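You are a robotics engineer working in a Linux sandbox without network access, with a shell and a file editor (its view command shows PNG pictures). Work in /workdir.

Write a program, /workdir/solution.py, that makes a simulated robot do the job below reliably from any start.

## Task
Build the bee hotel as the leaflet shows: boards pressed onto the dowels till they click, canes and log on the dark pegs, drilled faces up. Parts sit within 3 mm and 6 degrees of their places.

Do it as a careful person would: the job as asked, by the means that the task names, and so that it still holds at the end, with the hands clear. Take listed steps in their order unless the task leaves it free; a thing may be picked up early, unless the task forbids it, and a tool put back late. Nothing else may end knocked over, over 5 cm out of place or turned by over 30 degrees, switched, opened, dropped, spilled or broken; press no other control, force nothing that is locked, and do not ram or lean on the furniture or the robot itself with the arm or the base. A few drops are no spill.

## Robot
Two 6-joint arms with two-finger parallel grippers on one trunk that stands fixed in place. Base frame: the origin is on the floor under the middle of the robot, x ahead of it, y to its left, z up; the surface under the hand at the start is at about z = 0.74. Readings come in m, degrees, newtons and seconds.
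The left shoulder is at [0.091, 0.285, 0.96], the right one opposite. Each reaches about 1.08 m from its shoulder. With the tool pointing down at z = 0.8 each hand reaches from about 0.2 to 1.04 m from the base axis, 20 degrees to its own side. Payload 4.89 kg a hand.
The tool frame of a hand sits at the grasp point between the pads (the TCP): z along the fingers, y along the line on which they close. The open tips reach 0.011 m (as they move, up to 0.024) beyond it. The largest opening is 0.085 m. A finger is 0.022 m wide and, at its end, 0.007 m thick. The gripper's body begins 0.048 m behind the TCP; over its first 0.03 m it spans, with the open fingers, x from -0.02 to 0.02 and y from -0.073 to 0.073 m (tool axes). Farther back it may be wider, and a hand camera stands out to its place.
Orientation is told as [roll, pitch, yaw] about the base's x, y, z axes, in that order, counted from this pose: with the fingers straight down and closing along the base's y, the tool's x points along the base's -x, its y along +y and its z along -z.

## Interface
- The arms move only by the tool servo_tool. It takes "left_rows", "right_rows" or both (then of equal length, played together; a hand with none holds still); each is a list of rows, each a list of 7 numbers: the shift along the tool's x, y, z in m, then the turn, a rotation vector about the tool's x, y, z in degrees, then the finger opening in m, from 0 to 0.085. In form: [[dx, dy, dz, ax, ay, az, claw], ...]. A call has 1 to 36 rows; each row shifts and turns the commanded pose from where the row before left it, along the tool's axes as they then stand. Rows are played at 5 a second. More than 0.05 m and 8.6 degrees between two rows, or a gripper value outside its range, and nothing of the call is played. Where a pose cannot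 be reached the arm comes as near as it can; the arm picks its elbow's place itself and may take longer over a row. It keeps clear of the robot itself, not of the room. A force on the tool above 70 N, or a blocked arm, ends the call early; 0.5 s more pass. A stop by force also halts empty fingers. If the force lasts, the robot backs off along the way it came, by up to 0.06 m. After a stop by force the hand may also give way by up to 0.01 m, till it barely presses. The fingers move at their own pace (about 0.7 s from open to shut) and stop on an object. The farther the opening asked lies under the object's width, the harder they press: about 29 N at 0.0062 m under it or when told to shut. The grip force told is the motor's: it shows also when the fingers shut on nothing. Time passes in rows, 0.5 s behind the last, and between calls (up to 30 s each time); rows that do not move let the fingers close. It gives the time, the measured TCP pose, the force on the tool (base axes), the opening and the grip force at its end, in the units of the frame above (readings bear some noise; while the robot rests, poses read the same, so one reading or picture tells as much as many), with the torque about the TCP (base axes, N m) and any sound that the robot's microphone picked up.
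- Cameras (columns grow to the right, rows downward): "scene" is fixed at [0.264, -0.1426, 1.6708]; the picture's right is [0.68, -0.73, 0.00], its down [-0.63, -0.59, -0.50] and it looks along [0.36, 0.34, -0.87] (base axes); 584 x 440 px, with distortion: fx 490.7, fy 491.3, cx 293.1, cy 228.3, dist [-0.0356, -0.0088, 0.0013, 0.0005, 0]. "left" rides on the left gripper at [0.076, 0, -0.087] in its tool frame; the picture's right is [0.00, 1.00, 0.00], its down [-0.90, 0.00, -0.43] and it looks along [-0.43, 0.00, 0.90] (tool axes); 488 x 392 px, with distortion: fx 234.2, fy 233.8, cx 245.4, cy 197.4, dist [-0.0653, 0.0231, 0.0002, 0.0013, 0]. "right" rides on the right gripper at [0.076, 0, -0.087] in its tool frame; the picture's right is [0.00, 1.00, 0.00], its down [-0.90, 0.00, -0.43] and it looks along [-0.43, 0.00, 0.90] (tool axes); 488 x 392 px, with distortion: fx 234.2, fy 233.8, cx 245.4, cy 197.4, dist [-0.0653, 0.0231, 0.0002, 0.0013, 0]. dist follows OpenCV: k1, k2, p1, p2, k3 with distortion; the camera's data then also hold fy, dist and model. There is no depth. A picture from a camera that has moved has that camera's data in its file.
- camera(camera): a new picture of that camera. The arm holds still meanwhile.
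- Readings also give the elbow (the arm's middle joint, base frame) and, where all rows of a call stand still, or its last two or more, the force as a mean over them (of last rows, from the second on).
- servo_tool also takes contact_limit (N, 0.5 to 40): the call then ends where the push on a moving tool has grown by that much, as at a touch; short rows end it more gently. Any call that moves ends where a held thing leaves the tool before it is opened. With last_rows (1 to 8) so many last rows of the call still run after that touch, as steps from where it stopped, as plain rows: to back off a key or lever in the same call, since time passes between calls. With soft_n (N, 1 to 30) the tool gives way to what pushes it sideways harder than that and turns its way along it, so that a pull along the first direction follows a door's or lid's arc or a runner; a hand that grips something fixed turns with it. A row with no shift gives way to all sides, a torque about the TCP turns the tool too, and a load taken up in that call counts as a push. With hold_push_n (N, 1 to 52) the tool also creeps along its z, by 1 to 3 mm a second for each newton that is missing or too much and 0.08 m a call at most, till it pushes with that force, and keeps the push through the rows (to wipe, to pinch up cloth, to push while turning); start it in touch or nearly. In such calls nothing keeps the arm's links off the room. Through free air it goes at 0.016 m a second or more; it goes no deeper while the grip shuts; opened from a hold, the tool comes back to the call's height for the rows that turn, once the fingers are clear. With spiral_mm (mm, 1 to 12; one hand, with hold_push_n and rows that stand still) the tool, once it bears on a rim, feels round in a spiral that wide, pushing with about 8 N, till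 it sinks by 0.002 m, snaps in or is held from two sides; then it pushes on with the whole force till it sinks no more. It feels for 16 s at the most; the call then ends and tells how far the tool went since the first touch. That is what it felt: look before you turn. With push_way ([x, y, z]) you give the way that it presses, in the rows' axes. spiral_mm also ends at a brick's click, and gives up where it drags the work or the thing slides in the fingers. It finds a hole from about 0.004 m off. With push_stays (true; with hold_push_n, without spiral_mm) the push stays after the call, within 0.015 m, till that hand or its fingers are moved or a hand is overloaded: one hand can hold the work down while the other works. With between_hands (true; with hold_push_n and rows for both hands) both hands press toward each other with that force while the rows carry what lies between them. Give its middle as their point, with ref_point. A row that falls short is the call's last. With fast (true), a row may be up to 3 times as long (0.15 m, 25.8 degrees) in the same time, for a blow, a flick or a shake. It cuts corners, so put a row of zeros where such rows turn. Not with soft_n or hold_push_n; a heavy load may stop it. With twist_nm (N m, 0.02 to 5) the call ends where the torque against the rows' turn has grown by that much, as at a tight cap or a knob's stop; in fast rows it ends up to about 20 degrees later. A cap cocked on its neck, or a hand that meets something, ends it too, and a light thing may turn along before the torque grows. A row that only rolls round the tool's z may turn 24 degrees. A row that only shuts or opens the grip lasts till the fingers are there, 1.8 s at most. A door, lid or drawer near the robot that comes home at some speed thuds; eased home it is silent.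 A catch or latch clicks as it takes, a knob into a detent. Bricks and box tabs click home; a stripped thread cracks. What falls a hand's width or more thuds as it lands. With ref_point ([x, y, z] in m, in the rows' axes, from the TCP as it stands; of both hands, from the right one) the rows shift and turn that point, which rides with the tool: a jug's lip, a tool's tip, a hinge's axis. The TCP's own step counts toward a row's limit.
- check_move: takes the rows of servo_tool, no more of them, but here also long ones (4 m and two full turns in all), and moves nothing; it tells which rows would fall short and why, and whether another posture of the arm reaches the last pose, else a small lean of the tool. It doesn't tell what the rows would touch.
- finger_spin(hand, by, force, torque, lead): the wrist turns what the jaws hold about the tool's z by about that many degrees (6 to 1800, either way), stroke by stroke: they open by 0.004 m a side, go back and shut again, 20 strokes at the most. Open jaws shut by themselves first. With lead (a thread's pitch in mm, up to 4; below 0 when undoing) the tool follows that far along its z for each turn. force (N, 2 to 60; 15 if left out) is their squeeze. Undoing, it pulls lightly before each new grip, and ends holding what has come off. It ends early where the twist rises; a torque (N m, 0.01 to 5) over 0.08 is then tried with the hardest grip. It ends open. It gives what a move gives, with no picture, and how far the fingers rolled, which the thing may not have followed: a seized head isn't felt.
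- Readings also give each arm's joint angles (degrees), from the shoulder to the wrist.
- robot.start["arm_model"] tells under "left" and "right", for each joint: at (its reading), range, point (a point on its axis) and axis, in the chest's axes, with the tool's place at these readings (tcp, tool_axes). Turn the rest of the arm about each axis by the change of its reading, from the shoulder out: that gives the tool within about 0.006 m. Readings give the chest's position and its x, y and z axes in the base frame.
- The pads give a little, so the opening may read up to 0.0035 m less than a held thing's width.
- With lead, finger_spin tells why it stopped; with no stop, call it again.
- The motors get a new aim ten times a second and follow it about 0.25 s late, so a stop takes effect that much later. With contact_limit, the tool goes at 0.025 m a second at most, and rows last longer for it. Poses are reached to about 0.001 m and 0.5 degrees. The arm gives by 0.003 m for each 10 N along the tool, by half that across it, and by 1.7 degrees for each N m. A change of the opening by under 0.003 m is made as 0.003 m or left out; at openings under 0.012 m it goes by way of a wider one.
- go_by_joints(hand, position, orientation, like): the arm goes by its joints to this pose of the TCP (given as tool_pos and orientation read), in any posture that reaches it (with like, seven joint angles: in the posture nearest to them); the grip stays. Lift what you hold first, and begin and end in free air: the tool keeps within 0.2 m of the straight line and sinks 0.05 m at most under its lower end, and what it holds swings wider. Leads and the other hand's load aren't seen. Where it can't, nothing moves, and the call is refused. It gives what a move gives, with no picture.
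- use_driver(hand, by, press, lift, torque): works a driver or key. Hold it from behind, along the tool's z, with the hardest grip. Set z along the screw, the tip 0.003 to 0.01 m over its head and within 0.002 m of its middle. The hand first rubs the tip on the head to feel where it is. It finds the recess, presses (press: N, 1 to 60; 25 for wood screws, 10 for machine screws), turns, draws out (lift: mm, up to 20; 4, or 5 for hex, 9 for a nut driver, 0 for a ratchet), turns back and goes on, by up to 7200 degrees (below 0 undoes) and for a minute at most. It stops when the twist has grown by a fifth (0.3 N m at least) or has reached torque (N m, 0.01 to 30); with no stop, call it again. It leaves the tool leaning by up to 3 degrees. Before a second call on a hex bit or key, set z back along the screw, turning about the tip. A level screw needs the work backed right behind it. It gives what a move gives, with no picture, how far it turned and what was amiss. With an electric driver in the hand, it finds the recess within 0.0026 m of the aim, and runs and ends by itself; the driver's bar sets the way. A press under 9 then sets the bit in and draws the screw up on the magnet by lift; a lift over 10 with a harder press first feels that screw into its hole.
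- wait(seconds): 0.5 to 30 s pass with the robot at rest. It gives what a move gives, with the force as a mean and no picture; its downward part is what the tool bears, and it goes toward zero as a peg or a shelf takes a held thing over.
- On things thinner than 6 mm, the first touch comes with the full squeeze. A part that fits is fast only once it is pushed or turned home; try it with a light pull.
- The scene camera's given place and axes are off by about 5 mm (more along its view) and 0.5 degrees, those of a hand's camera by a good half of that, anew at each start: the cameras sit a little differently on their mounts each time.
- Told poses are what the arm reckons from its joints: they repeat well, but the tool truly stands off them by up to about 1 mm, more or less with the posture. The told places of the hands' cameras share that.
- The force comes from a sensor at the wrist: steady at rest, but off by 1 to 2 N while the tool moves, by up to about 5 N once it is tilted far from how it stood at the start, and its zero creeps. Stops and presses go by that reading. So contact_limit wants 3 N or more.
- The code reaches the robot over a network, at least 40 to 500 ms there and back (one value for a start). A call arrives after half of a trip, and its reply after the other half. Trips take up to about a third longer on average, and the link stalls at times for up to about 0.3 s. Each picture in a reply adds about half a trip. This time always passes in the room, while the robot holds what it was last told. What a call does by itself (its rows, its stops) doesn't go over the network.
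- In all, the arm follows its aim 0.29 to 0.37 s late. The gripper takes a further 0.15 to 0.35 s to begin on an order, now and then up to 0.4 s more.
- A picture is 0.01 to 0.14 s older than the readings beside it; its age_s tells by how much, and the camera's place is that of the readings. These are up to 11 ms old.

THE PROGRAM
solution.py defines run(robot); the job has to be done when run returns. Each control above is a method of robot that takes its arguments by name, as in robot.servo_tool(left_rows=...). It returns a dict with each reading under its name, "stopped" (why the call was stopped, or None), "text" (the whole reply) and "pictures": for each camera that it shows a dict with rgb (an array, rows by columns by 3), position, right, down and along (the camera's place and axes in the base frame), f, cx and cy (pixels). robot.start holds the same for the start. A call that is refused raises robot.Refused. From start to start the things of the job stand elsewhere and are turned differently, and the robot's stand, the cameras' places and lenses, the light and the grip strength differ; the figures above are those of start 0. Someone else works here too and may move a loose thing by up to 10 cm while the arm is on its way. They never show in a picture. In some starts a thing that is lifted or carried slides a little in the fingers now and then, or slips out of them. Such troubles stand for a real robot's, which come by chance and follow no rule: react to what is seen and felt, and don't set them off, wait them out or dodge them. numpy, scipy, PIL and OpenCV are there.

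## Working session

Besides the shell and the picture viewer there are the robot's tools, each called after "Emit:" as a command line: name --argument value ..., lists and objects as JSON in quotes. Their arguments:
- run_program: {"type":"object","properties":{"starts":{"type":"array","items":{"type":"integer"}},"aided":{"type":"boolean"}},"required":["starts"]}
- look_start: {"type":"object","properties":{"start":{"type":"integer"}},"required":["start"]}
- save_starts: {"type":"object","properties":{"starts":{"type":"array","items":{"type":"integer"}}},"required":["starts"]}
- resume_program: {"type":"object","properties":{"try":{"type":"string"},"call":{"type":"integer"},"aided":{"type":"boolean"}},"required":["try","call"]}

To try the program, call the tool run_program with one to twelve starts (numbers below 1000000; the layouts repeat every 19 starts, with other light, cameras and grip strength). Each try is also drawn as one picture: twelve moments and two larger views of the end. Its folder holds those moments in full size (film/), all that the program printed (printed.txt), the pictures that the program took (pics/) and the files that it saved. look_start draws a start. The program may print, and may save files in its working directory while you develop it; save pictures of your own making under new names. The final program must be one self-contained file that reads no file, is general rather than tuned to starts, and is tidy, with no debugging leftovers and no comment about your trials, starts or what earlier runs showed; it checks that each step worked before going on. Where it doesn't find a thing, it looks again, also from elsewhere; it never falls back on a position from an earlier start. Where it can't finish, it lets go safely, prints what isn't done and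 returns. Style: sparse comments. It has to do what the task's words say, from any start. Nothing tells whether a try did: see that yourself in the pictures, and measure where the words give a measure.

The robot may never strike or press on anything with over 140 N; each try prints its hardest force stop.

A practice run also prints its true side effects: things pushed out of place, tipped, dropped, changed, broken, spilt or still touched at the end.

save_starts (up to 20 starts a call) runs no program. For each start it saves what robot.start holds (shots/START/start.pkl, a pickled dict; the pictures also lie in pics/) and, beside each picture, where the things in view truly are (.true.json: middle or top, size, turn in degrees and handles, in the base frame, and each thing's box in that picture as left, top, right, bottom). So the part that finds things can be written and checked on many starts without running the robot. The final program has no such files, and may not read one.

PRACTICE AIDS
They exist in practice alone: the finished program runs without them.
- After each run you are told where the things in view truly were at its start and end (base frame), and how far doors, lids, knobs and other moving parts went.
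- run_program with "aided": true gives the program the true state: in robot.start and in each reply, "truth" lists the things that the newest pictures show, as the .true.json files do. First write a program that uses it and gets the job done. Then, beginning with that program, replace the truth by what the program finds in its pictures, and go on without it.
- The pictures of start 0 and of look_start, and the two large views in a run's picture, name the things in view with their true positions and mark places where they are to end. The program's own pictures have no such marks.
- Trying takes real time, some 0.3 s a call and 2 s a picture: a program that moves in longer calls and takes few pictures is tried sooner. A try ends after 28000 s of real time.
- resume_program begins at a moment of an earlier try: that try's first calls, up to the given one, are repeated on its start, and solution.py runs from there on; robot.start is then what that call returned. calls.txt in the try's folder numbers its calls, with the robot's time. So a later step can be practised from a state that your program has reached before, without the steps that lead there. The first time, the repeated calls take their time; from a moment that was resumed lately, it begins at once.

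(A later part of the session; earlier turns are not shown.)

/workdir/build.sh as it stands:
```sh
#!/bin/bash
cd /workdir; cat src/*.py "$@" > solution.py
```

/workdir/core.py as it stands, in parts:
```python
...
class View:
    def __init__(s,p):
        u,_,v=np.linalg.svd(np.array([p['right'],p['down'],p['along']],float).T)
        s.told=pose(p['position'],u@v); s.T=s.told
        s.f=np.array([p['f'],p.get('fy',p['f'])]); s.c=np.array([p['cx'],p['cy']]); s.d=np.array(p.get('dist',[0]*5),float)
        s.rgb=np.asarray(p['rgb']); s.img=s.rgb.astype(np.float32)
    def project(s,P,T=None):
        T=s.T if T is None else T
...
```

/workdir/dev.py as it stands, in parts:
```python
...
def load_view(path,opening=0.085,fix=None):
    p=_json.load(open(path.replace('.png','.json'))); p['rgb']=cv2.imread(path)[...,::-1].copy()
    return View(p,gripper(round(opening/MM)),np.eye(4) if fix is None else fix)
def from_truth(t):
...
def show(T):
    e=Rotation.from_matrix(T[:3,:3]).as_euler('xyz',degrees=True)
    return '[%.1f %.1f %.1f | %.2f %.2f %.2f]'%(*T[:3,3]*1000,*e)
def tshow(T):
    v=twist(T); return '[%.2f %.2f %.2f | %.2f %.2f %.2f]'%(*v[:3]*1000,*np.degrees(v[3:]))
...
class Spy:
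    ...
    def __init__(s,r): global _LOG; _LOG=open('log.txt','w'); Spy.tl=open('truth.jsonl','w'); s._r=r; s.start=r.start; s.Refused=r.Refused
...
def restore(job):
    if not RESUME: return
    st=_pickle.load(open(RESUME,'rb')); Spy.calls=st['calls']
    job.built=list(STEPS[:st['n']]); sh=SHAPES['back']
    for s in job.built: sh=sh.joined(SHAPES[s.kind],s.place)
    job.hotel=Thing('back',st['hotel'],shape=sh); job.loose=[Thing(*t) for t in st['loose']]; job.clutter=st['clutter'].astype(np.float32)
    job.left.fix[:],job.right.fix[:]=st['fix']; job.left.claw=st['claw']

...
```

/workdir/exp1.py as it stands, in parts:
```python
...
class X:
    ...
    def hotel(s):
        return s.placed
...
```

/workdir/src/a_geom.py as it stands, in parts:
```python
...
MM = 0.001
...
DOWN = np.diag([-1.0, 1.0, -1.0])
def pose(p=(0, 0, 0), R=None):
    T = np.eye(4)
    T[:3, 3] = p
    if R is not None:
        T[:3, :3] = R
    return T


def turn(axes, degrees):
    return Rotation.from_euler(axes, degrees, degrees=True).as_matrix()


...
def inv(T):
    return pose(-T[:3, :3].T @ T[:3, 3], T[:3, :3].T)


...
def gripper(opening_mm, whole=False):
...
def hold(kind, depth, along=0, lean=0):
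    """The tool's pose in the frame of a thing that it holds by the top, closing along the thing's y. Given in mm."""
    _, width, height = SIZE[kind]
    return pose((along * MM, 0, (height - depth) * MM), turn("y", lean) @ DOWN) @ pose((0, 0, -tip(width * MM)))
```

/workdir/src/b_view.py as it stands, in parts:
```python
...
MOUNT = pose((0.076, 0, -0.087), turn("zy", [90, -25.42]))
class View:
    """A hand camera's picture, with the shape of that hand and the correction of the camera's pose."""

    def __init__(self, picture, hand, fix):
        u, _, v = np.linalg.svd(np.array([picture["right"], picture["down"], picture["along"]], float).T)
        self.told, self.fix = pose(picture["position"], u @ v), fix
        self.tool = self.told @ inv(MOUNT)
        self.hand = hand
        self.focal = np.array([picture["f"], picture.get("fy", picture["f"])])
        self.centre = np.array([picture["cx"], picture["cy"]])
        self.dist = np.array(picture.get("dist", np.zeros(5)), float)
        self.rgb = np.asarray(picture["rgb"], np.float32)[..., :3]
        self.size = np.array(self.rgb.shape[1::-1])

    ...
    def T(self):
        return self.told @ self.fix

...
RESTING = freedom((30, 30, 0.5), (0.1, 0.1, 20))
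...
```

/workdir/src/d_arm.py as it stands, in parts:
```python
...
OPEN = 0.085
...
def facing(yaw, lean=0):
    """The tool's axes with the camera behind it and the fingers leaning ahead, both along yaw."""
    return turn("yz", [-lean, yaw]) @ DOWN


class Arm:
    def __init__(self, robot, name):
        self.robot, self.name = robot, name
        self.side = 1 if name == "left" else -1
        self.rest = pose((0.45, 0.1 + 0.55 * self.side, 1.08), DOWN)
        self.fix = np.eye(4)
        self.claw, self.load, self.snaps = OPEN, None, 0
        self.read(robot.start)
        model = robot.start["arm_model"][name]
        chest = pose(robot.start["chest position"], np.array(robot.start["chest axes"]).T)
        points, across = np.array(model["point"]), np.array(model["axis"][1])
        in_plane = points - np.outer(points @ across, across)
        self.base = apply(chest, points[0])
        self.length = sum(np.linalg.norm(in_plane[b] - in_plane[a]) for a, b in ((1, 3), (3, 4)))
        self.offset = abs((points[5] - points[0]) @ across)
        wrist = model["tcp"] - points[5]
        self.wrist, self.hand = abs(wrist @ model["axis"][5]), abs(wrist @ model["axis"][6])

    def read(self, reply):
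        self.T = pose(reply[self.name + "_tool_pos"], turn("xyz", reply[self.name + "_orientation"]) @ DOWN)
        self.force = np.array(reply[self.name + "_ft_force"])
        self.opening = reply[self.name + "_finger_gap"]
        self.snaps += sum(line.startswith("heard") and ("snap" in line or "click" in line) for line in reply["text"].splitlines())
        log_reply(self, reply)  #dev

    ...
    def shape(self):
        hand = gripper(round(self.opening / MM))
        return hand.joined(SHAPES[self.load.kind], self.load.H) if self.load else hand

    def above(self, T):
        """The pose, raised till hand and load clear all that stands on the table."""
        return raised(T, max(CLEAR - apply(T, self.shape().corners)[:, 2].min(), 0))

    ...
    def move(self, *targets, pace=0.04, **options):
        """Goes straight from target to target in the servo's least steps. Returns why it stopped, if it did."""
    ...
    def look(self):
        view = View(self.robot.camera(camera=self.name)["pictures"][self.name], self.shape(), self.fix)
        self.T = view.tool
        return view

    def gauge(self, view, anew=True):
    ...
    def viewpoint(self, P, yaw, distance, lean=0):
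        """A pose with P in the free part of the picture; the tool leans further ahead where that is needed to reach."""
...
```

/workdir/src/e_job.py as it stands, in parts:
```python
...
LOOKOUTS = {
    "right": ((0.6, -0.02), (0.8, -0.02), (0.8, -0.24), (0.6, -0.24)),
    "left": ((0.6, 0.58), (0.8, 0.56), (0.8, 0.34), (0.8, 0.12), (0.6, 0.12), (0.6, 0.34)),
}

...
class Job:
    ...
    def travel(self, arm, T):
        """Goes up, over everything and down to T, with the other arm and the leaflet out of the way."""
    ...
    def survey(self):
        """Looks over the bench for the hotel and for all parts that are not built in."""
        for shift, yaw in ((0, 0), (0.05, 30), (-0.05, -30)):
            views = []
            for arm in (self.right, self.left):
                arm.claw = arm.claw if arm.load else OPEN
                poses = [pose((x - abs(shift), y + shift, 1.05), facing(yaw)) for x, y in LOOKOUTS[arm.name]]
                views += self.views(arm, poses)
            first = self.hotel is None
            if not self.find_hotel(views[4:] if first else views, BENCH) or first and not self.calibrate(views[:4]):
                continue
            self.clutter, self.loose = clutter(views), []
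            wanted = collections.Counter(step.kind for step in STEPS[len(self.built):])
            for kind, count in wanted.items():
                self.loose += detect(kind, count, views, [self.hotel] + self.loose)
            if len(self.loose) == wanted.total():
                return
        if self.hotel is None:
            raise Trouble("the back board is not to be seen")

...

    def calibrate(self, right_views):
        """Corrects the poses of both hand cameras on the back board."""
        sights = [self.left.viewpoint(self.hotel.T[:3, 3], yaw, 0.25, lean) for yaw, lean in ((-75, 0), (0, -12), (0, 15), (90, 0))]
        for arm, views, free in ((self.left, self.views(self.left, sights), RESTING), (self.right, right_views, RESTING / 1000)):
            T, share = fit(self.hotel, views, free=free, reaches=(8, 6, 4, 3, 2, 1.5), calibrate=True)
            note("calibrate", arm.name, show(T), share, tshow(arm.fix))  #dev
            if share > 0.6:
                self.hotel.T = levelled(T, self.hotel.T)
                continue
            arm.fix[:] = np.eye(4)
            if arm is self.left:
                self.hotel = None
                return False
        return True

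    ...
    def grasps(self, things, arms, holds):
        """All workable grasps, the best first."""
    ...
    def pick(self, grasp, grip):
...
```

```bash
cd /workdir && cp -r src src_v1 && python3 - <<'E'
import re
def sub(f,a,b):
    s=open(f).read(); assert a in s,(f,a); open(f,'w').write(s.replace(a,b))
sub('src/b_view.py','''    def __init__(self, picture, hand, fix):
        u, _, v = np.linalg.svd(np.array([picture["right"], picture["down"], picture["along"]], float).T)
        self.told, self.fix = pose(picture["position"], u @ v), fix
        self.tool = self.told @ inv(MOUNT)
        self.hand = hand
''','''    def __init__(self, picture, tool, hand, fix):
        self.tool, self.hand, self.fix = tool, hand, fix
''')
sub('src/b_view.py','return self.told @ self.fix','return self.tool @ MOUNT @ self.fix')
sub('src/b_view.py',"with the shape of that hand and the correction of the camera's pose","with that hand's pose and shape and the correction of the camera's mount")
sub('src/d_arm.py','''        view = View(self.robot.camera(camera=self.name)["pictures"][self.name], self.shape(), self.fix)
        self.T = view.tool
        return view
''','''        self.read(self.robot.wait(seconds=0.5))
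        return View(self.robot.camera(camera=self.name)["pictures"][self.name], self.T, self.shape(), self.fix)
''')
sub('src/d_arm.py','pose((0.45, 0.1 + 0.55 * self.side, 1.08), DOWN)','pose((0.45, 0.41 * self.side, 1.08), DOWN)')
sub('src/e_job.py','''    "right": ((0.6, -0.02), (0.8, -0.02), (0.8, -0.24), (0.6, -0.24)),
    "left": ((0.6, 0.58), (0.8, 0.56), (0.8, 0.34), (0.8, 0.12), (0.6, 0.12), (0.6, 0.34)),
''','''    "right": ((0.6, -0.02, 0, 0), (0.8, -0.02, 0, 0), (0.8, -0.24, 0, 0), (0.6, -0.24, 0, 0)),
    "left": ((0.58, 0.42, 60, 10), (0.78, 0.42, 60, 10), (0.8, 0.34, 0, 0), (0.8, 0.12, 0, 0), (0.6, 0.12, 0, 0), (0.6, 0.34, 0, 0)),
''')
sub('src/e_job.py','poses = [pose((x - abs(shift), y + shift, 1.05), facing(yaw)) for x, y in LOOKOUTS[arm.name]]','poses = [pose((x - abs(shift), y - shift, 1.05), facing(yaw + a, lean)) for x, y, a, lean in LOOKOUTS[arm.name]]')
sub('src/e_job.py','not self.calibrate(views[:4])','not self.calibrate(views[4:], views[:4])')
sub('src/e_job.py','def calibrate(self, right_views)','def calibrate(self, left_views, right_views)')
sub('src/e_job.py','self.views(self.left, sights), RESTING)','self.views(self.left, sights) + left_views, RESTING)')
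sub('dev.py',"""    return View(p,gripper(round(opening/MM)),np.eye(4) if fix is None else fix)""","""    u,_,v=np.linalg.svd(np.array([p['right'],p['down'],p['along']],float).T)
    return View(p,pose(p['position'],u@v)@inv(MOUNT),gripper(round(opening/MM)),np.eye(4) if fix is None else fix)
def pack(v):
    return dict(rgb=v.rgb.astype(np.uint8),f=v.focal[0],fy=v.focal[1],cx=v.centre[0],cy=v.centre[1],dist=v.dist,tool=v.tool,fix=v.fix.copy())
def unpack(p,opening=85): return View(p,p['tool'],gripper(opening),p['fix'])""")
E
cat > exp10.py <<'E'
def run(robot):
    robot=Spy(robot); job=Job(robot); restore(job)
    rng=np.random.default_rng(int(robot.start['left_tool_pos'][0]*1e4))
    if job.hotel is None: job.survey()
    print(show(job.hotel.T),[t['centre'] for t in Spy.truth if 'back' in t['name']],tshow(job.left.fix),tshow(job.right.fix),len(job.loose))
    def shots(name,spots):
        views=[];tr={}
        def take(arm,poses):
            for T in poses:
                if T is None: continue
                try: job.travel(arm,T)
                except Trouble as e: print(e); continue
                views.append(pack(arm.look()))
                for t in Spy.truth: tr[(t['name'],tuple(t['centre']))]=t
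        for arm in (job.right,job.left):
            arm.claw=OPEN
            take(arm,[pose((x,y,1.05),facing(a,lean)) for x,y,a,lean in LOOKOUTS[arm.name]])
        for P in spots:
            arm=job.left if P[1]>0 else job.right
            take(arm,[arm.viewpoint(P,yaw,0.3,lean) for yaw,lean in ((-70,10),(0,-15),(70,10))])
        _pickle.dump(dict(views=views,truth=list(tr.values()),spots=spots,hotel=job.hotel.T,n=len(job.built),loose=[(t.kind,t.T,t.floor) for t in job.loose]),open(name,'wb'))
    kinds=list(rng.permutation(['cane','cane','cross','side','block','log','roof','cane','cross']))
    kinds=[k for k in kinds if any(t.kind==k for t in job.loose)]
    for batch in range(3):
        spots=[]
        for kind in kinds[batch*3:batch*3+3]:
            grip=hold(kind,28)
            g=job.grasps([t for t in job.loose if t.kind==kind],[job.left,job.right],[grip])
            if not g: continue
            arm=g[0].arm
            try:
                job.pick(g[0],grip)
                goal=job.hotel.T[:3,3] if arm is job.left else np.array([0.7,0.08,0])
                T=pose((*goal[:2],arm.T[2,3]),turn('z',rng.uniform(-50,50))@arm.T[:3,:3])
                rows=[]; play=arm.play; arm.play=lambda r,**k: rows.extend(r); arm.move(T); arm.play=play
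                k=rng.integers(0,len(rows)); arm.load=None
                arm.read(robot.servo_tool(**{arm.name+'_rows':[[*map(float,r),0.0 if i<k-2 else 0.08] for i,r in enumerate(rows)]}))
                arm.claw=0.08; P=g[0].thing.middle+(goal-g[0].thing.middle)*k/len(rows); P[2]=0.77; spots.append(P); print(kind,k,len(rows),np.round(P,2))
            except Trouble as e:
                print(e); arm.load=None; arm.grip(0.06); arm.move(arm.above(arm.T))
        shots(f'drop{batch}.pkl',spots)
E
./build.sh dev.py exp10.py; python3 -c "import solution"
```

```text
(no output)
```

Emit:
run_program --starts '[13,10,7,9,18,3,2,11]' --aided true

```text
start 13: the program ran to its end; ended at 654 s after 361 calls; force stops 0; side effects: none; picture: runs/026_start13/film.png
truly, at the start (base frame, m): back board middle [0.667, 0.104, 0.796], turned -92.0 degrees; cross board middle [0.591, 0.255, 0.783], turned -88.0 degrees; cross board middle [0.651, 0.257, 0.783], turned -88.0 degrees; cross board middle [0.711, 0.259, 0.783], turned -88.0 degrees; side board middle [0.668, -0.075, 0.783], turned -109.0 degrees; roof board middle [0.755, 0.437, 0.798], turned -117.0 degrees; side board middle [0.649, -0.132, 0.783], turned -109.0 degrees; roof board middle [0.813, 0.407, 0.798], turned -117.0 degrees; drilled block middle [0.525, 0.145, 0.782], turned 77.0 degrees; drilled block middle [0.537, -0.226, 0.782], turned 72.0 degrees; drilled log middle [0.846, -0.203, 0.782], turned 148.0 degrees; bamboo cane middle [0.652, -0.207, 0.794], turned -88.0 degrees; bamboo cane middle [0.654, -0.255, 0.794], turned -88.0 degrees; bamboo cane middle [0.655, -0.303, 0.794], turned -88.0 degrees; bamboo cane middle [0.7, -0.206, 0.794], turned -88.0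 degrees; bamboo cane middle [0.702, -0.254, 0.794], turned -88.0 degrees
truly, at the end (base frame, m): back board middle [0.667, 0.103, 0.796], turned -92.0 degrees; cross board middle [0.576, 0.249, 0.772], turned -87.0 degrees; cross board middle [0.646, 0.257, 0.783], turned -88.0 degrees; cross board middle [0.685, 0.187, 0.786], turned -60.0 degrees; side board middle [0.667, -0.08, 0.783], turned -109.0 degrees; roof board middle [0.676, 0.472, 0.746], turned -130.0 degrees; side board middle [0.65, -0.116, 0.801], turned -111.0 degrees; roof board middle [0.818, 0.405, 0.798], turned -117.0 degrees; drilled block middle [0.461, -0.035, 0.763], turned 145.0 degrees; drilled block middle [0.537, -0.226, 0.782], turned 72.0 degrees; drilled log middle [0.852, -0.248, 0.762], turned -167.0 degrees; bamboo cane middle [0.687, -0.032, 0.782], turned -93.0 degrees; bamboo cane middle [0.655, -0.258, 0.794], turned -89.0 degrees; bamboo cane middle [0.714, -0.275, 0.76], turned -83.0 degrees; bamboo cane middle [0.702, -0.209, 0.794], turned -88.0 degrees; bamboo cane middle [0.703, -0.257, 0.794], turned -89.0 degrees
[666.6 99.1 752.0 | 0.00 0.00 -92.47] [[0.667, 0.104, 0.796]] [0.69 2.76 7.49 | 0.41 0.17 0.41] [-4.16 -0.06 1.66 | -0.15 -0.20 0.08] 17
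cane 1 12 [ 0.66 -0.28  0.77]
roof 1 11 [0.75 0.4  0.77]
cane 2 10 [ 0.74 -0.15  0.77]
log 0 10 [ 0.84 -0.21  0.77]
cross 2 8 [0.62 0.21 0.77]
cane 7 10 [ 0.69 -0.01  0.77]
block 5 6 [0.64 0.11 0.77]
cross 4 9 [0.69 0.19 0.77]
side 0 8 [ 0.65 -0.14  0.77]

start 10: the program ran to its end; ended at 595 s after 311 calls; force stops 0; side effects: none; picture: runs/026_start10/film.png
truly, at the start (base frame, m): back board middle [0.677, 0.209, 0.796], turned 106.0 degrees; cross board middle [0.673, 0.413, 0.783], turned -97.0 degrees; cross board middle [0.733, 0.406, 0.783], turned -97.0 degrees; cross board middle [0.792, 0.399, 0.783], turned -97.0 degrees; side board middle [0.75, 0.061, 0.783], turned -87.0 degrees; roof board middle [0.683, 0.587, 0.798], turned -125.0 degrees; side board middle [0.753, 0.001, 0.783], turned -87.0 degrees; roof board middle [0.737, 0.549, 0.798], turned -125.0 degrees; drilled block middle [0.537, 0.027, 0.782], turned 155.0 degrees; drilled block middle [0.802, -0.218, 0.782], turned 73.0 degrees; drilled log middle [0.612, -0.07, 0.782], turned -96.0 degrees; bamboo cane middle [0.704, -0.057, 0.794], turned -90.0 degrees; bamboo cane middle [0.704, -0.105, 0.794], turned -90.0 degrees; bamboo cane middle [0.704, -0.153, 0.794], turned -90.0 degrees; bamboo cane middle [0.752, -0.057, 0.794], turned -90.0 degrees; bamboo cane middle [0.752, -0.105, 0.794], turned -90.0 degrees
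truly, at the end (base frame, m): back board middle [0.677, 0.209, 0.796], turned 106.0 degrees; cross board middle [0.621, 0.283, 0.76], turned -123.0 degrees; cross board middle [0.733, 0.406, 0.783], turned -97.0 degrees; cross board middle [0.771, 0.407, 0.801], turned -99.0 degrees; side board middle [0.728, 0.111, 0.775], turned -92.0 degrees; roof board middle [0.68, 0.426, 0.816], turned -121.0 degrees; side board middle [0.753, 0.001, 0.783], turned -88.0 degrees; roof board middle [0.737, 0.549, 0.798], turned -125.0 degrees; drilled block middle [0.585, 0.09, 0.782], turned 149.0 degrees; drilled block middle [0.802, -0.218, 0.782], turned 73.0 degrees; drilled log middle [0.629, 0.007, 0.782], turned -86.0 degrees; bamboo cane middle [0.662, 0.013, 0.748], turned 19.0 degrees; bamboo cane middle [0.704, -0.105, 0.794], turned -90.0 degrees; bamboo cane middle [0.704, -0.134, 0.794], turned -81.0 degrees; bamboo cane middle [0.752, -0.057, 0.794], turned -90.0 degrees; bamboo cane middle [0.752, -0.105, 0.794], turned -90.0 degrees
[677.5 209.7 752.0 | 0.00 0.00 105.67] [[0.677, 0.209, 0.796]] [-0.76 0.32 2.94 | -0.04 0.02 -0.14] [5.52 1.62 1.87 | -0.30 0.17 0.26] 17
cross 7 8 [0.68 0.24 0.77]
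cross 3 9 [0.75 0.34 0.77]
cane 0 8 [ 0.7  -0.15  0.77]
log 8 10 [0.66 0.15 0.77]
side 4 7 [0.71 0.15 0.77]
cane 0 9 [ 0.7  -0.06  0.77]
the right hand did not get where it should: stopped in row 6 (right hand): the force on the tool changed by as much as was asked; the commanded pose now lies on the row's line, as far along as the tool got
roof 6 12 [0.68 0.4  0.77]
block 4 8 [0.61 0.12 0.77]

start 7: the program ran to its end; ended at 522 s after 309 calls; force stops 0; side effects: none; picture: runs/026_start7/film.png
truly, at the start (base frame, m): back board middle [0.626, 0.206, 0.796], turned 0.0 degrees; cross board middle [0.673, 0.429, 0.783], turned -98.0 degrees; cross board middle [0.732, 0.42, 0.783], turned -98.0 degrees; cross board middle [0.791, 0.412, 0.783], turned -98.0 degrees; side board middle [0.829, 0.173, 0.783], turned -66.0 degrees; roof board middle [0.622, 0.575, 0.798], turned -63.0 degrees; side board middle [0.854, 0.118, 0.783], turned -66.0 degrees; roof board middle [0.68, 0.606, 0.798], turned -63.0 degrees; drilled block middle [0.583, -0.06, 0.782], turned -82.0 degrees; drilled block middle [0.556, 0.052, 0.782], turned -160.0 degrees; drilled log middle [0.715, -0.181, 0.782], turned 104.0 degrees; bamboo cane middle [0.718, -0.018, 0.794], turned -72.0 degrees; bamboo cane middle [0.733, -0.064, 0.794], turned -72.0 degrees; bamboo cane middle [0.747, -0.11, 0.794], turned -72.0 degrees; bamboo cane middle [0.764, -0.004, 0.794], turned -72.0 degrees; bamboo cane middle [0.778, -0.049, 0.794], turned -72.0 degrees
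truly, at the end (base frame, m): back board middle [0.626, 0.206, 0.796], turned 0.0 degrees; cross board middle [0.67, 0.41, 0.783], turned -98.0 degrees; cross board middle [0.732, 0.42, 0.783], turned -98.0 degrees; cross board middle [0.809, 0.401, 0.772], turned -99.0 degrees; side board middle [0.829, 0.173, 0.783], turned -66.0 degrees; roof board middle [0.727, 0.271, 0.76], turned 92.0 degrees; side board middle [0.862, 0.081, 0.764], turned 114.0 degrees; roof board middle [0.68, 0.606, 0.798], turned -63.0 degrees; drilled block middle [0.583, -0.06, 0.782], turned -82.0 degrees; drilled block middle [0.63, -0.004, 0.782], turned -159.0 degrees; drilled log middle [0.758, -0.187, 0.762], turned 43.0 degrees; bamboo cane middle [0.692, 0.065, 0.748], turned 18.0 degrees; bamboo cane middle [0.656, 0.031, 0.748], turned 17.0 degrees; bamboo cane middle [0.742, -0.078, 0.794], turned -58.0 degrees; bamboo cane middle [0.764, -0.003, 0.794], turned -73.0 degrees; bamboo cane middle [0.778, -0.049, 0.794], turned -73.0 degrees
[626.6 205.9 752.0 | 0.00 0.00 -0.16] [[0.626, 0.206, 0.796]] [-1.83 -0.73 -6.00 | -0.13 0.14 -0.09] [2.45 2.03 -1.42 | -0.05 -0.33 0.05] 17
side 1 9 [0.83 0.13 0.77]
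cane 0 9 [ 0.72 -0.02  0.77]
cane 3 7 [ 0.73 -0.03  0.77]
the block is not where it was
log 3 9 [ 0.71 -0.09  0.77]
cross 2 8 [0.66 0.37 0.77]
roof 4 12 [0.62 0.45 0.77]
cane 4 10 [0.69 0.04 0.77]
cross 2 9 [0.75 0.37 0.77]

start 9: the program ran to its end; ended at 502 s after 295 calls; force stops 0; side effects: bh block0 on the floor; picture: runs/026_start9/film.png
truly, at the start (base frame, m): back board middle [0.812, 0.305, 0.796], turned 112.0 degrees; cross board middle [0.637, 0.474, 0.783], turned -88.0 degrees; cross board middle [0.697, 0.476, 0.783], turned -88.0 degrees; cross board middle [0.757, 0.479, 0.783], turned -88.0 degrees; side board middle [0.784, 0.13, 0.783], turned -97.0 degrees; roof board middle [0.689, 0.629, 0.798], turned -64.0 degrees; side board middle [0.776, 0.07, 0.783], turned -97.0 degrees; roof board middle [0.749, 0.658, 0.798], turned -64.0 degrees; drilled block middle [0.598, 0.302, 0.782], turned -54.0 degrees; drilled block middle [0.916, -0.172, 0.782], turned -171.0 degrees; drilled log middle [0.593, -0.028, 0.782], turned -111.0 degrees; bamboo cane middle [0.78, 0.008, 0.794], turned -91.0 degrees; bamboo cane middle [0.78, -0.04, 0.794], turned -91.0 degrees; bamboo cane middle [0.779, -0.088, 0.794], turned -91.0 degrees; bamboo cane middle [0.828, 0.008, 0.794], turned -91.0 degrees; bamboo cane middle [0.828, -0.04, 0.794], turned -91.0 degrees
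truly, at the end (base frame, m): back board middle [0.812, 0.305, 0.796], turned 112.0 degrees; cross board middle [0.667, 0.447, 0.801], turned -80.0 degrees; cross board middle [0.697, 0.477, 0.783], turned -88.0 degrees; cross board middle [0.76, 0.479, 0.783], turned -88.0 degrees; side board middle [0.781, 0.105, 0.782], turned -97.0 degrees; roof board middle [0.745, 0.565, 0.8], turned -60.0 degrees; side board middle [0.776, 0.067, 0.784], turned -97.0 degrees; roof board middle [0.751, 0.659, 0.798], turned -64.0 degrees; drilled block middle [0.916, -0.172, 0.782], turned -171.0 degrees; drilled log middle [0.654, -0.016, 0.762], turned -179.0 degrees; bamboo cane middle [0.7, 0.081, 0.782], turned -108.0 degrees; bamboo cane middle [0.78, -0.04, 0.794], turned -94.0 degrees; bamboo cane middle [0.698, -0.071, 0.748], turned 13.0 degrees; bamboo cane middle [0.829, 0.008, 0.794], turned -91.0 degrees; bamboo cane middle [0.828, -0.04, 0.794], turned -91.0 degrees; bamboo cane middle [0.827, -0.088, 0.794], turned -91.0 degrees
[812.5 305.2 752.0 | 0.00 0.00 112.30] [[0.812, 0.305, 0.796]] [1.15 -0.18 3.63 | -0.25 0.06 -0.08] [-0.37 -0.86 2.45 | 0.00 -0.08 0.14] 17
cross 3 9 [0.7  0.42 0.77]
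cane 0 7 [ 0.78 -0.09  0.77]
side 1 7 [0.79 0.15 0.77]
block 3 8 [0.68 0.3  0.77]
the right hand did not get where it should: stopped in row 6 (right hand): the force on the tool changed by as much as was asked; the commanded pose now lies on the row's line, as far along as the tool got
log 4 6 [0.66 0.04 0.77]
roof 5 11 [0.75 0.48 0.77]
the left hand did not get where it should: stopped in row 1 (left hand): the force on the tool changed by as much as was asked; the commanded pose now lies on the row's line, as far along as the tool got
cane 4 5 [0.72 0.07 0.77]

start 18: the program ran to its end; ended at 633 s after 308 calls; force stops 0; side effects: none; picture: runs/026_start18/film.png
truly, at the start (base frame, m): back board middle [0.646, 0.117, 0.796], turned 103.0 degrees; cross board middle [0.801, 0.32, 0.783], turned -75.0 degrees; cross board middle [0.859, 0.335, 0.783], turned -75.0 degrees; cross board middle [0.917, 0.351, 0.783], turned -75.0 degrees; side board middle [0.89, 0.011, 0.783], turned -118.0 degrees; roof board middle [0.64, 0.413, 0.798], turned -123.0 degrees; side board middle [0.862, -0.042, 0.783], turned -118.0 degrees; roof board middle [0.695, 0.377, 0.798], turned -123.0 degrees; drilled block middle [0.81, 0.207, 0.782], turned 157.0 degrees; drilled block middle [0.973, -0.312, 0.782], turned -130.0 degrees; drilled log middle [0.658, -0.146, 0.782], turned 116.0 degrees; bamboo cane middle [0.755, -0.122, 0.794], turned -92.0 degrees; bamboo cane middle [0.753, -0.17, 0.794], turned -92.0 degrees; bamboo cane middle [0.752, -0.218, 0.794], turned -92.0 degrees; bamboo cane middle [0.803, -0.124, 0.794], turned -92.0 degrees; bamboo cane middle [0.801, -0.172, 0.794], turned -92.0 degrees
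truly, at the end (base frame, m): back board middle [0.646, 0.117, 0.796], turned 103.0 degrees; cross board middle [0.825, 0.323, 0.782], turned -75.0 degrees; cross board middle [0.862, 0.336, 0.783], turned -75.0 degrees; cross board middle [0.917, 0.351, 0.783], turned -75.0 degrees; side board middle [0.89, 0.011, 0.783], turned -118.0 degrees; roof board middle [0.64, 0.413, 0.798], turned -123.0 degrees; side board middle [0.862, -0.042, 0.783], turned -118.0 degrees; roof board middle [0.592, 0.283, 0.746], turned -37.0 degrees; drilled block middle [0.901, 0.172, 0.782], turned 160.0 degrees; drilled block middle [0.973, -0.312, 0.782], turned -130.0 degrees; drilled log middle [0.647, -0.047, 0.762], turned 147.0 degrees; bamboo cane middle [0.751, -0.053, 0.748], turned 179.0 degrees; bamboo cane middle [0.754, -0.17, 0.794], turned -93.0 degrees; bamboo cane middle [0.726, -0.074, 0.782], turned -53.0 degrees; bamboo cane middle [0.804, -0.124, 0.794], turned -92.0 degrees; bamboo cane middle [0.802, -0.172, 0.794], turned -92.0 degrees
[646.6 116.2 752.0 | 0.00 0.00 102.61] [[0.646, 0.117, 0.796]] [-1.16 -1.08 -1.14 | -0.34 -0.20 -0.16] [0.68 -1.59 4.59 | -0.47 -0.08 0.28] 17
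cross 1 9 [0.78 0.3  0.77]
the left hand did not get where it should: stopped in row 9 (left hand): the force on the tool changed by as much as was asked; the commanded pose now lies on the row's line, as far along as the tool got
cane 6 10 [ 0.72 -0.04  0.77]
the block is not where it was
cane 0 8 [ 0.75 -0.12  0.77]
cane 6 9 [0.75 0.01 0.77]
log 6 8 [0.69 0.02 0.77]
roof 3 9 [0.68 0.29 0.77]

start 3: the program ran to its end; ended at 634 s after 324 calls; force stops 0; side effects: none; picture: runs/026_start3/film.png
truly, at the start (base frame, m): back board middle [0.689, 0.326, 0.796], turned 79.0 degrees; cross board middle [0.682, 0.498, 0.783], turned -95.0 degrees; cross board middle [0.742, 0.493, 0.783], turned -95.0 degrees; cross board middle [0.802, 0.488, 0.783], turned -95.0 degrees; side board middle [0.757, 0.168, 0.783], turned -97.0 degrees; roof board middle [0.79, 0.643, 0.798], turned -96.0 degrees; side board middle [0.75, 0.109, 0.783], turned -97.0 degrees; roof board middle [0.856, 0.636, 0.798], turned -96.0 degrees; drilled block middle [0.874, 0.285, 0.782], turned -167.0 degrees; drilled block middle [0.617, 0.094, 0.782], turned -103.0 degrees; drilled log middle [0.556, -0.047, 0.782], turned -127.0 degrees; bamboo cane middle [0.729, -0.028, 0.794], turned -97.0 degrees; bamboo cane middle [0.723, -0.075, 0.794], turned -97.0 degrees; bamboo cane middle [0.718, -0.123, 0.794], turned -97.0 degrees; bamboo cane middle [0.777, -0.033, 0.794], turned -97.0 degrees; bamboo cane middle [0.771, -0.081, 0.794], turned -97.0 degrees
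truly, at the end (base frame, m): back board middle [0.689, 0.325, 0.796], turned 79.0 degrees; cross board middle [0.615, 0.445, 0.761], turned -70.0 degrees; cross board middle [0.742, 0.493, 0.783], turned -95.0 degrees; side board middle [0.761, 0.168, 0.783], turned -97.0 degrees; roof board middle [0.656, 0.402, 0.764], turned -20.0 degrees; side board middle [0.743, 0.071, 0.763], turned 83.0 degrees; roof board middle [0.856, 0.636, 0.798], turned -96.0 degrees; drilled block middle [0.874, 0.285, 0.782], turned -167.0 degrees; drilled block middle [0.683, 0.305, 0.81], turned -105.0 degrees; drilled log middle [0.594, 0.197, 0.762], turned -9.0 degrees; bamboo cane middle [0.665, 0.237, 0.748], turned -110.0 degrees; bamboo cane middle [0.727, -0.069, 0.795], turned -98.0 degrees; bamboo cane middle [0.682, -0.027, 0.748], turned -180.0 degrees; bamboo cane middle [0.777, -0.033, 0.794], turned -97.0 degrees; bamboo cane middle [0.771, -0.081, 0.794], turned -97.0 degrees; bamboo cane middle [0.765, -0.129, 0.794], turned -97.0 degrees
[688.7 325.4 752.0 | 0.00 0.00 78.56] [[0.689, 0.326, 0.796]] [-1.33 -1.67 -4.57 | 0.05 -0.07 0.16] [1.45 1.45 -2.62 | -0.03 -0.45 0.02] 17
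cane 2 8 [ 0.71 -0.07  0.77]
roof 7 11 [0.73 0.44 0.77]
side 3 8 [0.73 0.19 0.77]
log 10 12 [0.67 0.26 0.77]
cross 4 7 [0.69 0.4  0.77]
block 8 9 [0.68 0.3  0.77]
cross 2 8 [0.77 0.45 0.77]
cane 8 11 [0.7  0.23 0.77]
cane 5 7 [0.74 0.05 0.77]

start 2: the program ran to its end; ended at 521 s after 299 calls; force stops 0; side effects: none; picture: runs/026_start2/film.png
truly, at the start (base frame, m): back board middle [0.819, 0.183, 0.796], turned 102.0 degrees; cross board middle [0.699, 0.377, 0.783], turned -98.0 degrees; cross board middle [0.758, 0.369, 0.783], turned -98.0 degrees; cross board middle [0.818, 0.361, 0.783], turned -98.0 degrees; side board middle [0.73, 0.045, 0.783], turned -91.0 degrees; roof board middle [0.613, 0.543, 0.798], turned -88.0 degrees; side board middle [0.729, -0.015, 0.783], turned -91.0 degrees; roof board middle [0.679, 0.545, 0.798], turned -88.0 degrees; drilled block middle [0.622, 0.165, 0.782], turned -150.0 degrees; drilled block middle [0.815, -0.282, 0.782], turned 160.0 degrees; drilled log middle [0.628, -0.09, 0.782], turned 136.0 degrees; bamboo cane middle [0.695, -0.102, 0.794], turned -91.0 degrees; bamboo cane middle [0.694, -0.15, 0.794], turned -91.0 degrees; bamboo cane middle [0.693, -0.198, 0.794], turned -91.0 degrees; bamboo cane middle [0.743, -0.103, 0.794], turned -91.0 degrees; bamboo cane middle [0.742, -0.151, 0.794], turned -91.0 degrees
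truly, at the end (base frame, m): back board middle [0.819, 0.183, 0.796], turned 102.0 degrees; cross board middle [0.71, 0.376, 0.783], turned -99.0 degrees; cross board middle [0.767, 0.368, 0.783], turned -98.0 degrees; cross board middle [0.832, 0.359, 0.783], turned -98.0 degrees; side board middle [0.73, 0.045, 0.783], turned -91.0 degrees; roof board middle [0.788, 0.364, 0.807], turned -98.0 degrees; side board middle [0.764, 0.106, 0.76], turned 166.0 degrees; roof board middle [0.679, 0.545, 0.798], turned -88.0 degrees; drilled block middle [0.64, 0.146, 0.782], turned -140.0 degrees; drilled block middle [0.815, -0.282, 0.782], turned 160.0 degrees; drilled log middle [0.782, 0.293, 0.762], turned -100.0 degrees; bamboo cane middle [0.718, 0.127, 0.761], turned -129.0 degrees; bamboo cane middle [0.694, -0.149, 0.794], turned -91.0 degrees; bamboo cane middle [0.691, -0.184, 0.794], turned -107.0 degrees; bamboo cane middle [0.743, -0.102, 0.794], turned -91.0 degrees; bamboo cane middle [0.742, -0.15, 0.794], turned -91.0 degrees
[819.1 183.9 752.0 | 0.00 0.00 101.70] [[0.819, 0.183, 0.796]] [0.33 -0.86 -1.74 | -0.29 0.19 -0.02] [2.59 -1.37 4.27 | -0.03 0.18 -0.25] 17
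roof 8 13 [0.74 0.32 0.77]
cane 0 9 [ 0.69 -0.2   0.77]
side 4 8 [0.77 0.09 0.77]
cane 8 10 [0.79 0.13 0.77]
the left hand did not get where it should: stopped in row 9 (left hand): the force on the tool changed by as much as was asked; the commanded pose now lies on the row's line, as far along as the tool got
the left hand did not get where it should: stopped in row 9 (left hand): the force on the tool changed by as much as was asked; the commanded pose now lies on the row's line, as far along as the tool got
log 10 11 [0.8  0.16 0.77]
block 2 8 [0.64 0.14 0.77]
cane 1 8 [ 0.78 -0.08  0.77]

start 11: the program ran to its end; ended at 598 s after 336 calls; force stops 0; side effects: none; picture: runs/026_start11/film.png
truly, at the start (base frame, m): back board middle [0.813, 0.237, 0.796], turned 82.0 degrees; cross board middle [0.661, 0.438, 0.783], turned -89.0 degrees; cross board middle [0.721, 0.438, 0.783], turned -89.0 degrees; cross board middle [0.781, 0.439, 0.783], turned -89.0 degrees; side board middle [0.964, 0.091, 0.783], turned -104.0 degrees; roof board middle [0.755, 0.574, 0.798], turned -93.0 degrees; side board middle [0.95, 0.033, 0.783], turned -104.0 degrees; roof board middle [0.821, 0.571, 0.798], turned -93.0 degrees; drilled block middle [0.66, 0.197, 0.782], turned -73.0 degrees; drilled block middle [0.747, 0.07, 0.782], turned -147.0 degrees; drilled log middle [0.661, -0.057, 0.782], turned 125.0 degrees; bamboo cane middle [0.779, -0.131, 0.794], turned -67.0 degrees; bamboo cane middle [0.798, -0.175, 0.794], turned -67.0 degrees; bamboo cane middle [0.817, -0.219, 0.794], turned -67.0 degrees; bamboo cane middle [0.823, -0.112, 0.794], turned -67.0 degrees; bamboo cane middle [0.842, -0.156, 0.794], turned -67.0 degrees
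truly, at the end (base frame, m): back board middle [0.816, 0.235, 0.796], turned 81.0 degrees; cross board middle [0.84, 0.369, 0.746], turned 48.0 degrees; cross board middle [0.721, 0.438, 0.783], turned -89.0 degrees; cross board middle [0.736, 0.319, 0.775], turned -91.0 degrees; side board middle [0.964, 0.091, 0.783], turned -104.0 degrees; roof board middle [0.7, 0.569, 0.761], turned -94.0 degrees; side board middle [0.95, 0.033, 0.783], turned -104.0 degrees; roof board middle [0.821, 0.571, 0.798], turned -93.0 degrees; drilled block middle [0.66, 0.197, 0.782], turned -73.0 degrees; drilled block middle [0.821, 0.126, 0.763], turned 113.0 degrees; drilled log middle [0.657, -0.066, 0.762], turned 153.0 degrees; bamboo cane middle [0.705, 0.062, 0.782], turned -57.0 degrees; bamboo cane middle [0.755, -0.037, 0.748], turned 25.0 degrees; bamboo cane middle [0.721, 0.025, 0.782], turned -35.0 degrees; bamboo cane middle [0.823, -0.112, 0.794], turned -67.0 degrees; bamboo cane middle [0.842, -0.156, 0.794], turned -67.0 degrees
[813.4 236.9 752.0 | 0.00 0.00 82.12] [[0.813, 0.237, 0.796]] [-1.12 0.93 -2.55 | -0.32 -0.23 -0.19] [1.93 1.56 -6.34 | -0.35 0.16 0.35] 17
cane 6 8 [0.72 0.03 0.77]
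block 0 2 [0.75 0.07 0.77]
cross 7 9 [0.78 0.28 0.77]
roof 1 11 [0.76 0.54 0.77]
log 3 11 [0.7  0.02 0.77]
cane 9 11 [0.72 0.03 0.77]
cross 5 8 [0.8  0.31 0.77]
cane 7 9 [0.72 0.02 0.77]
```

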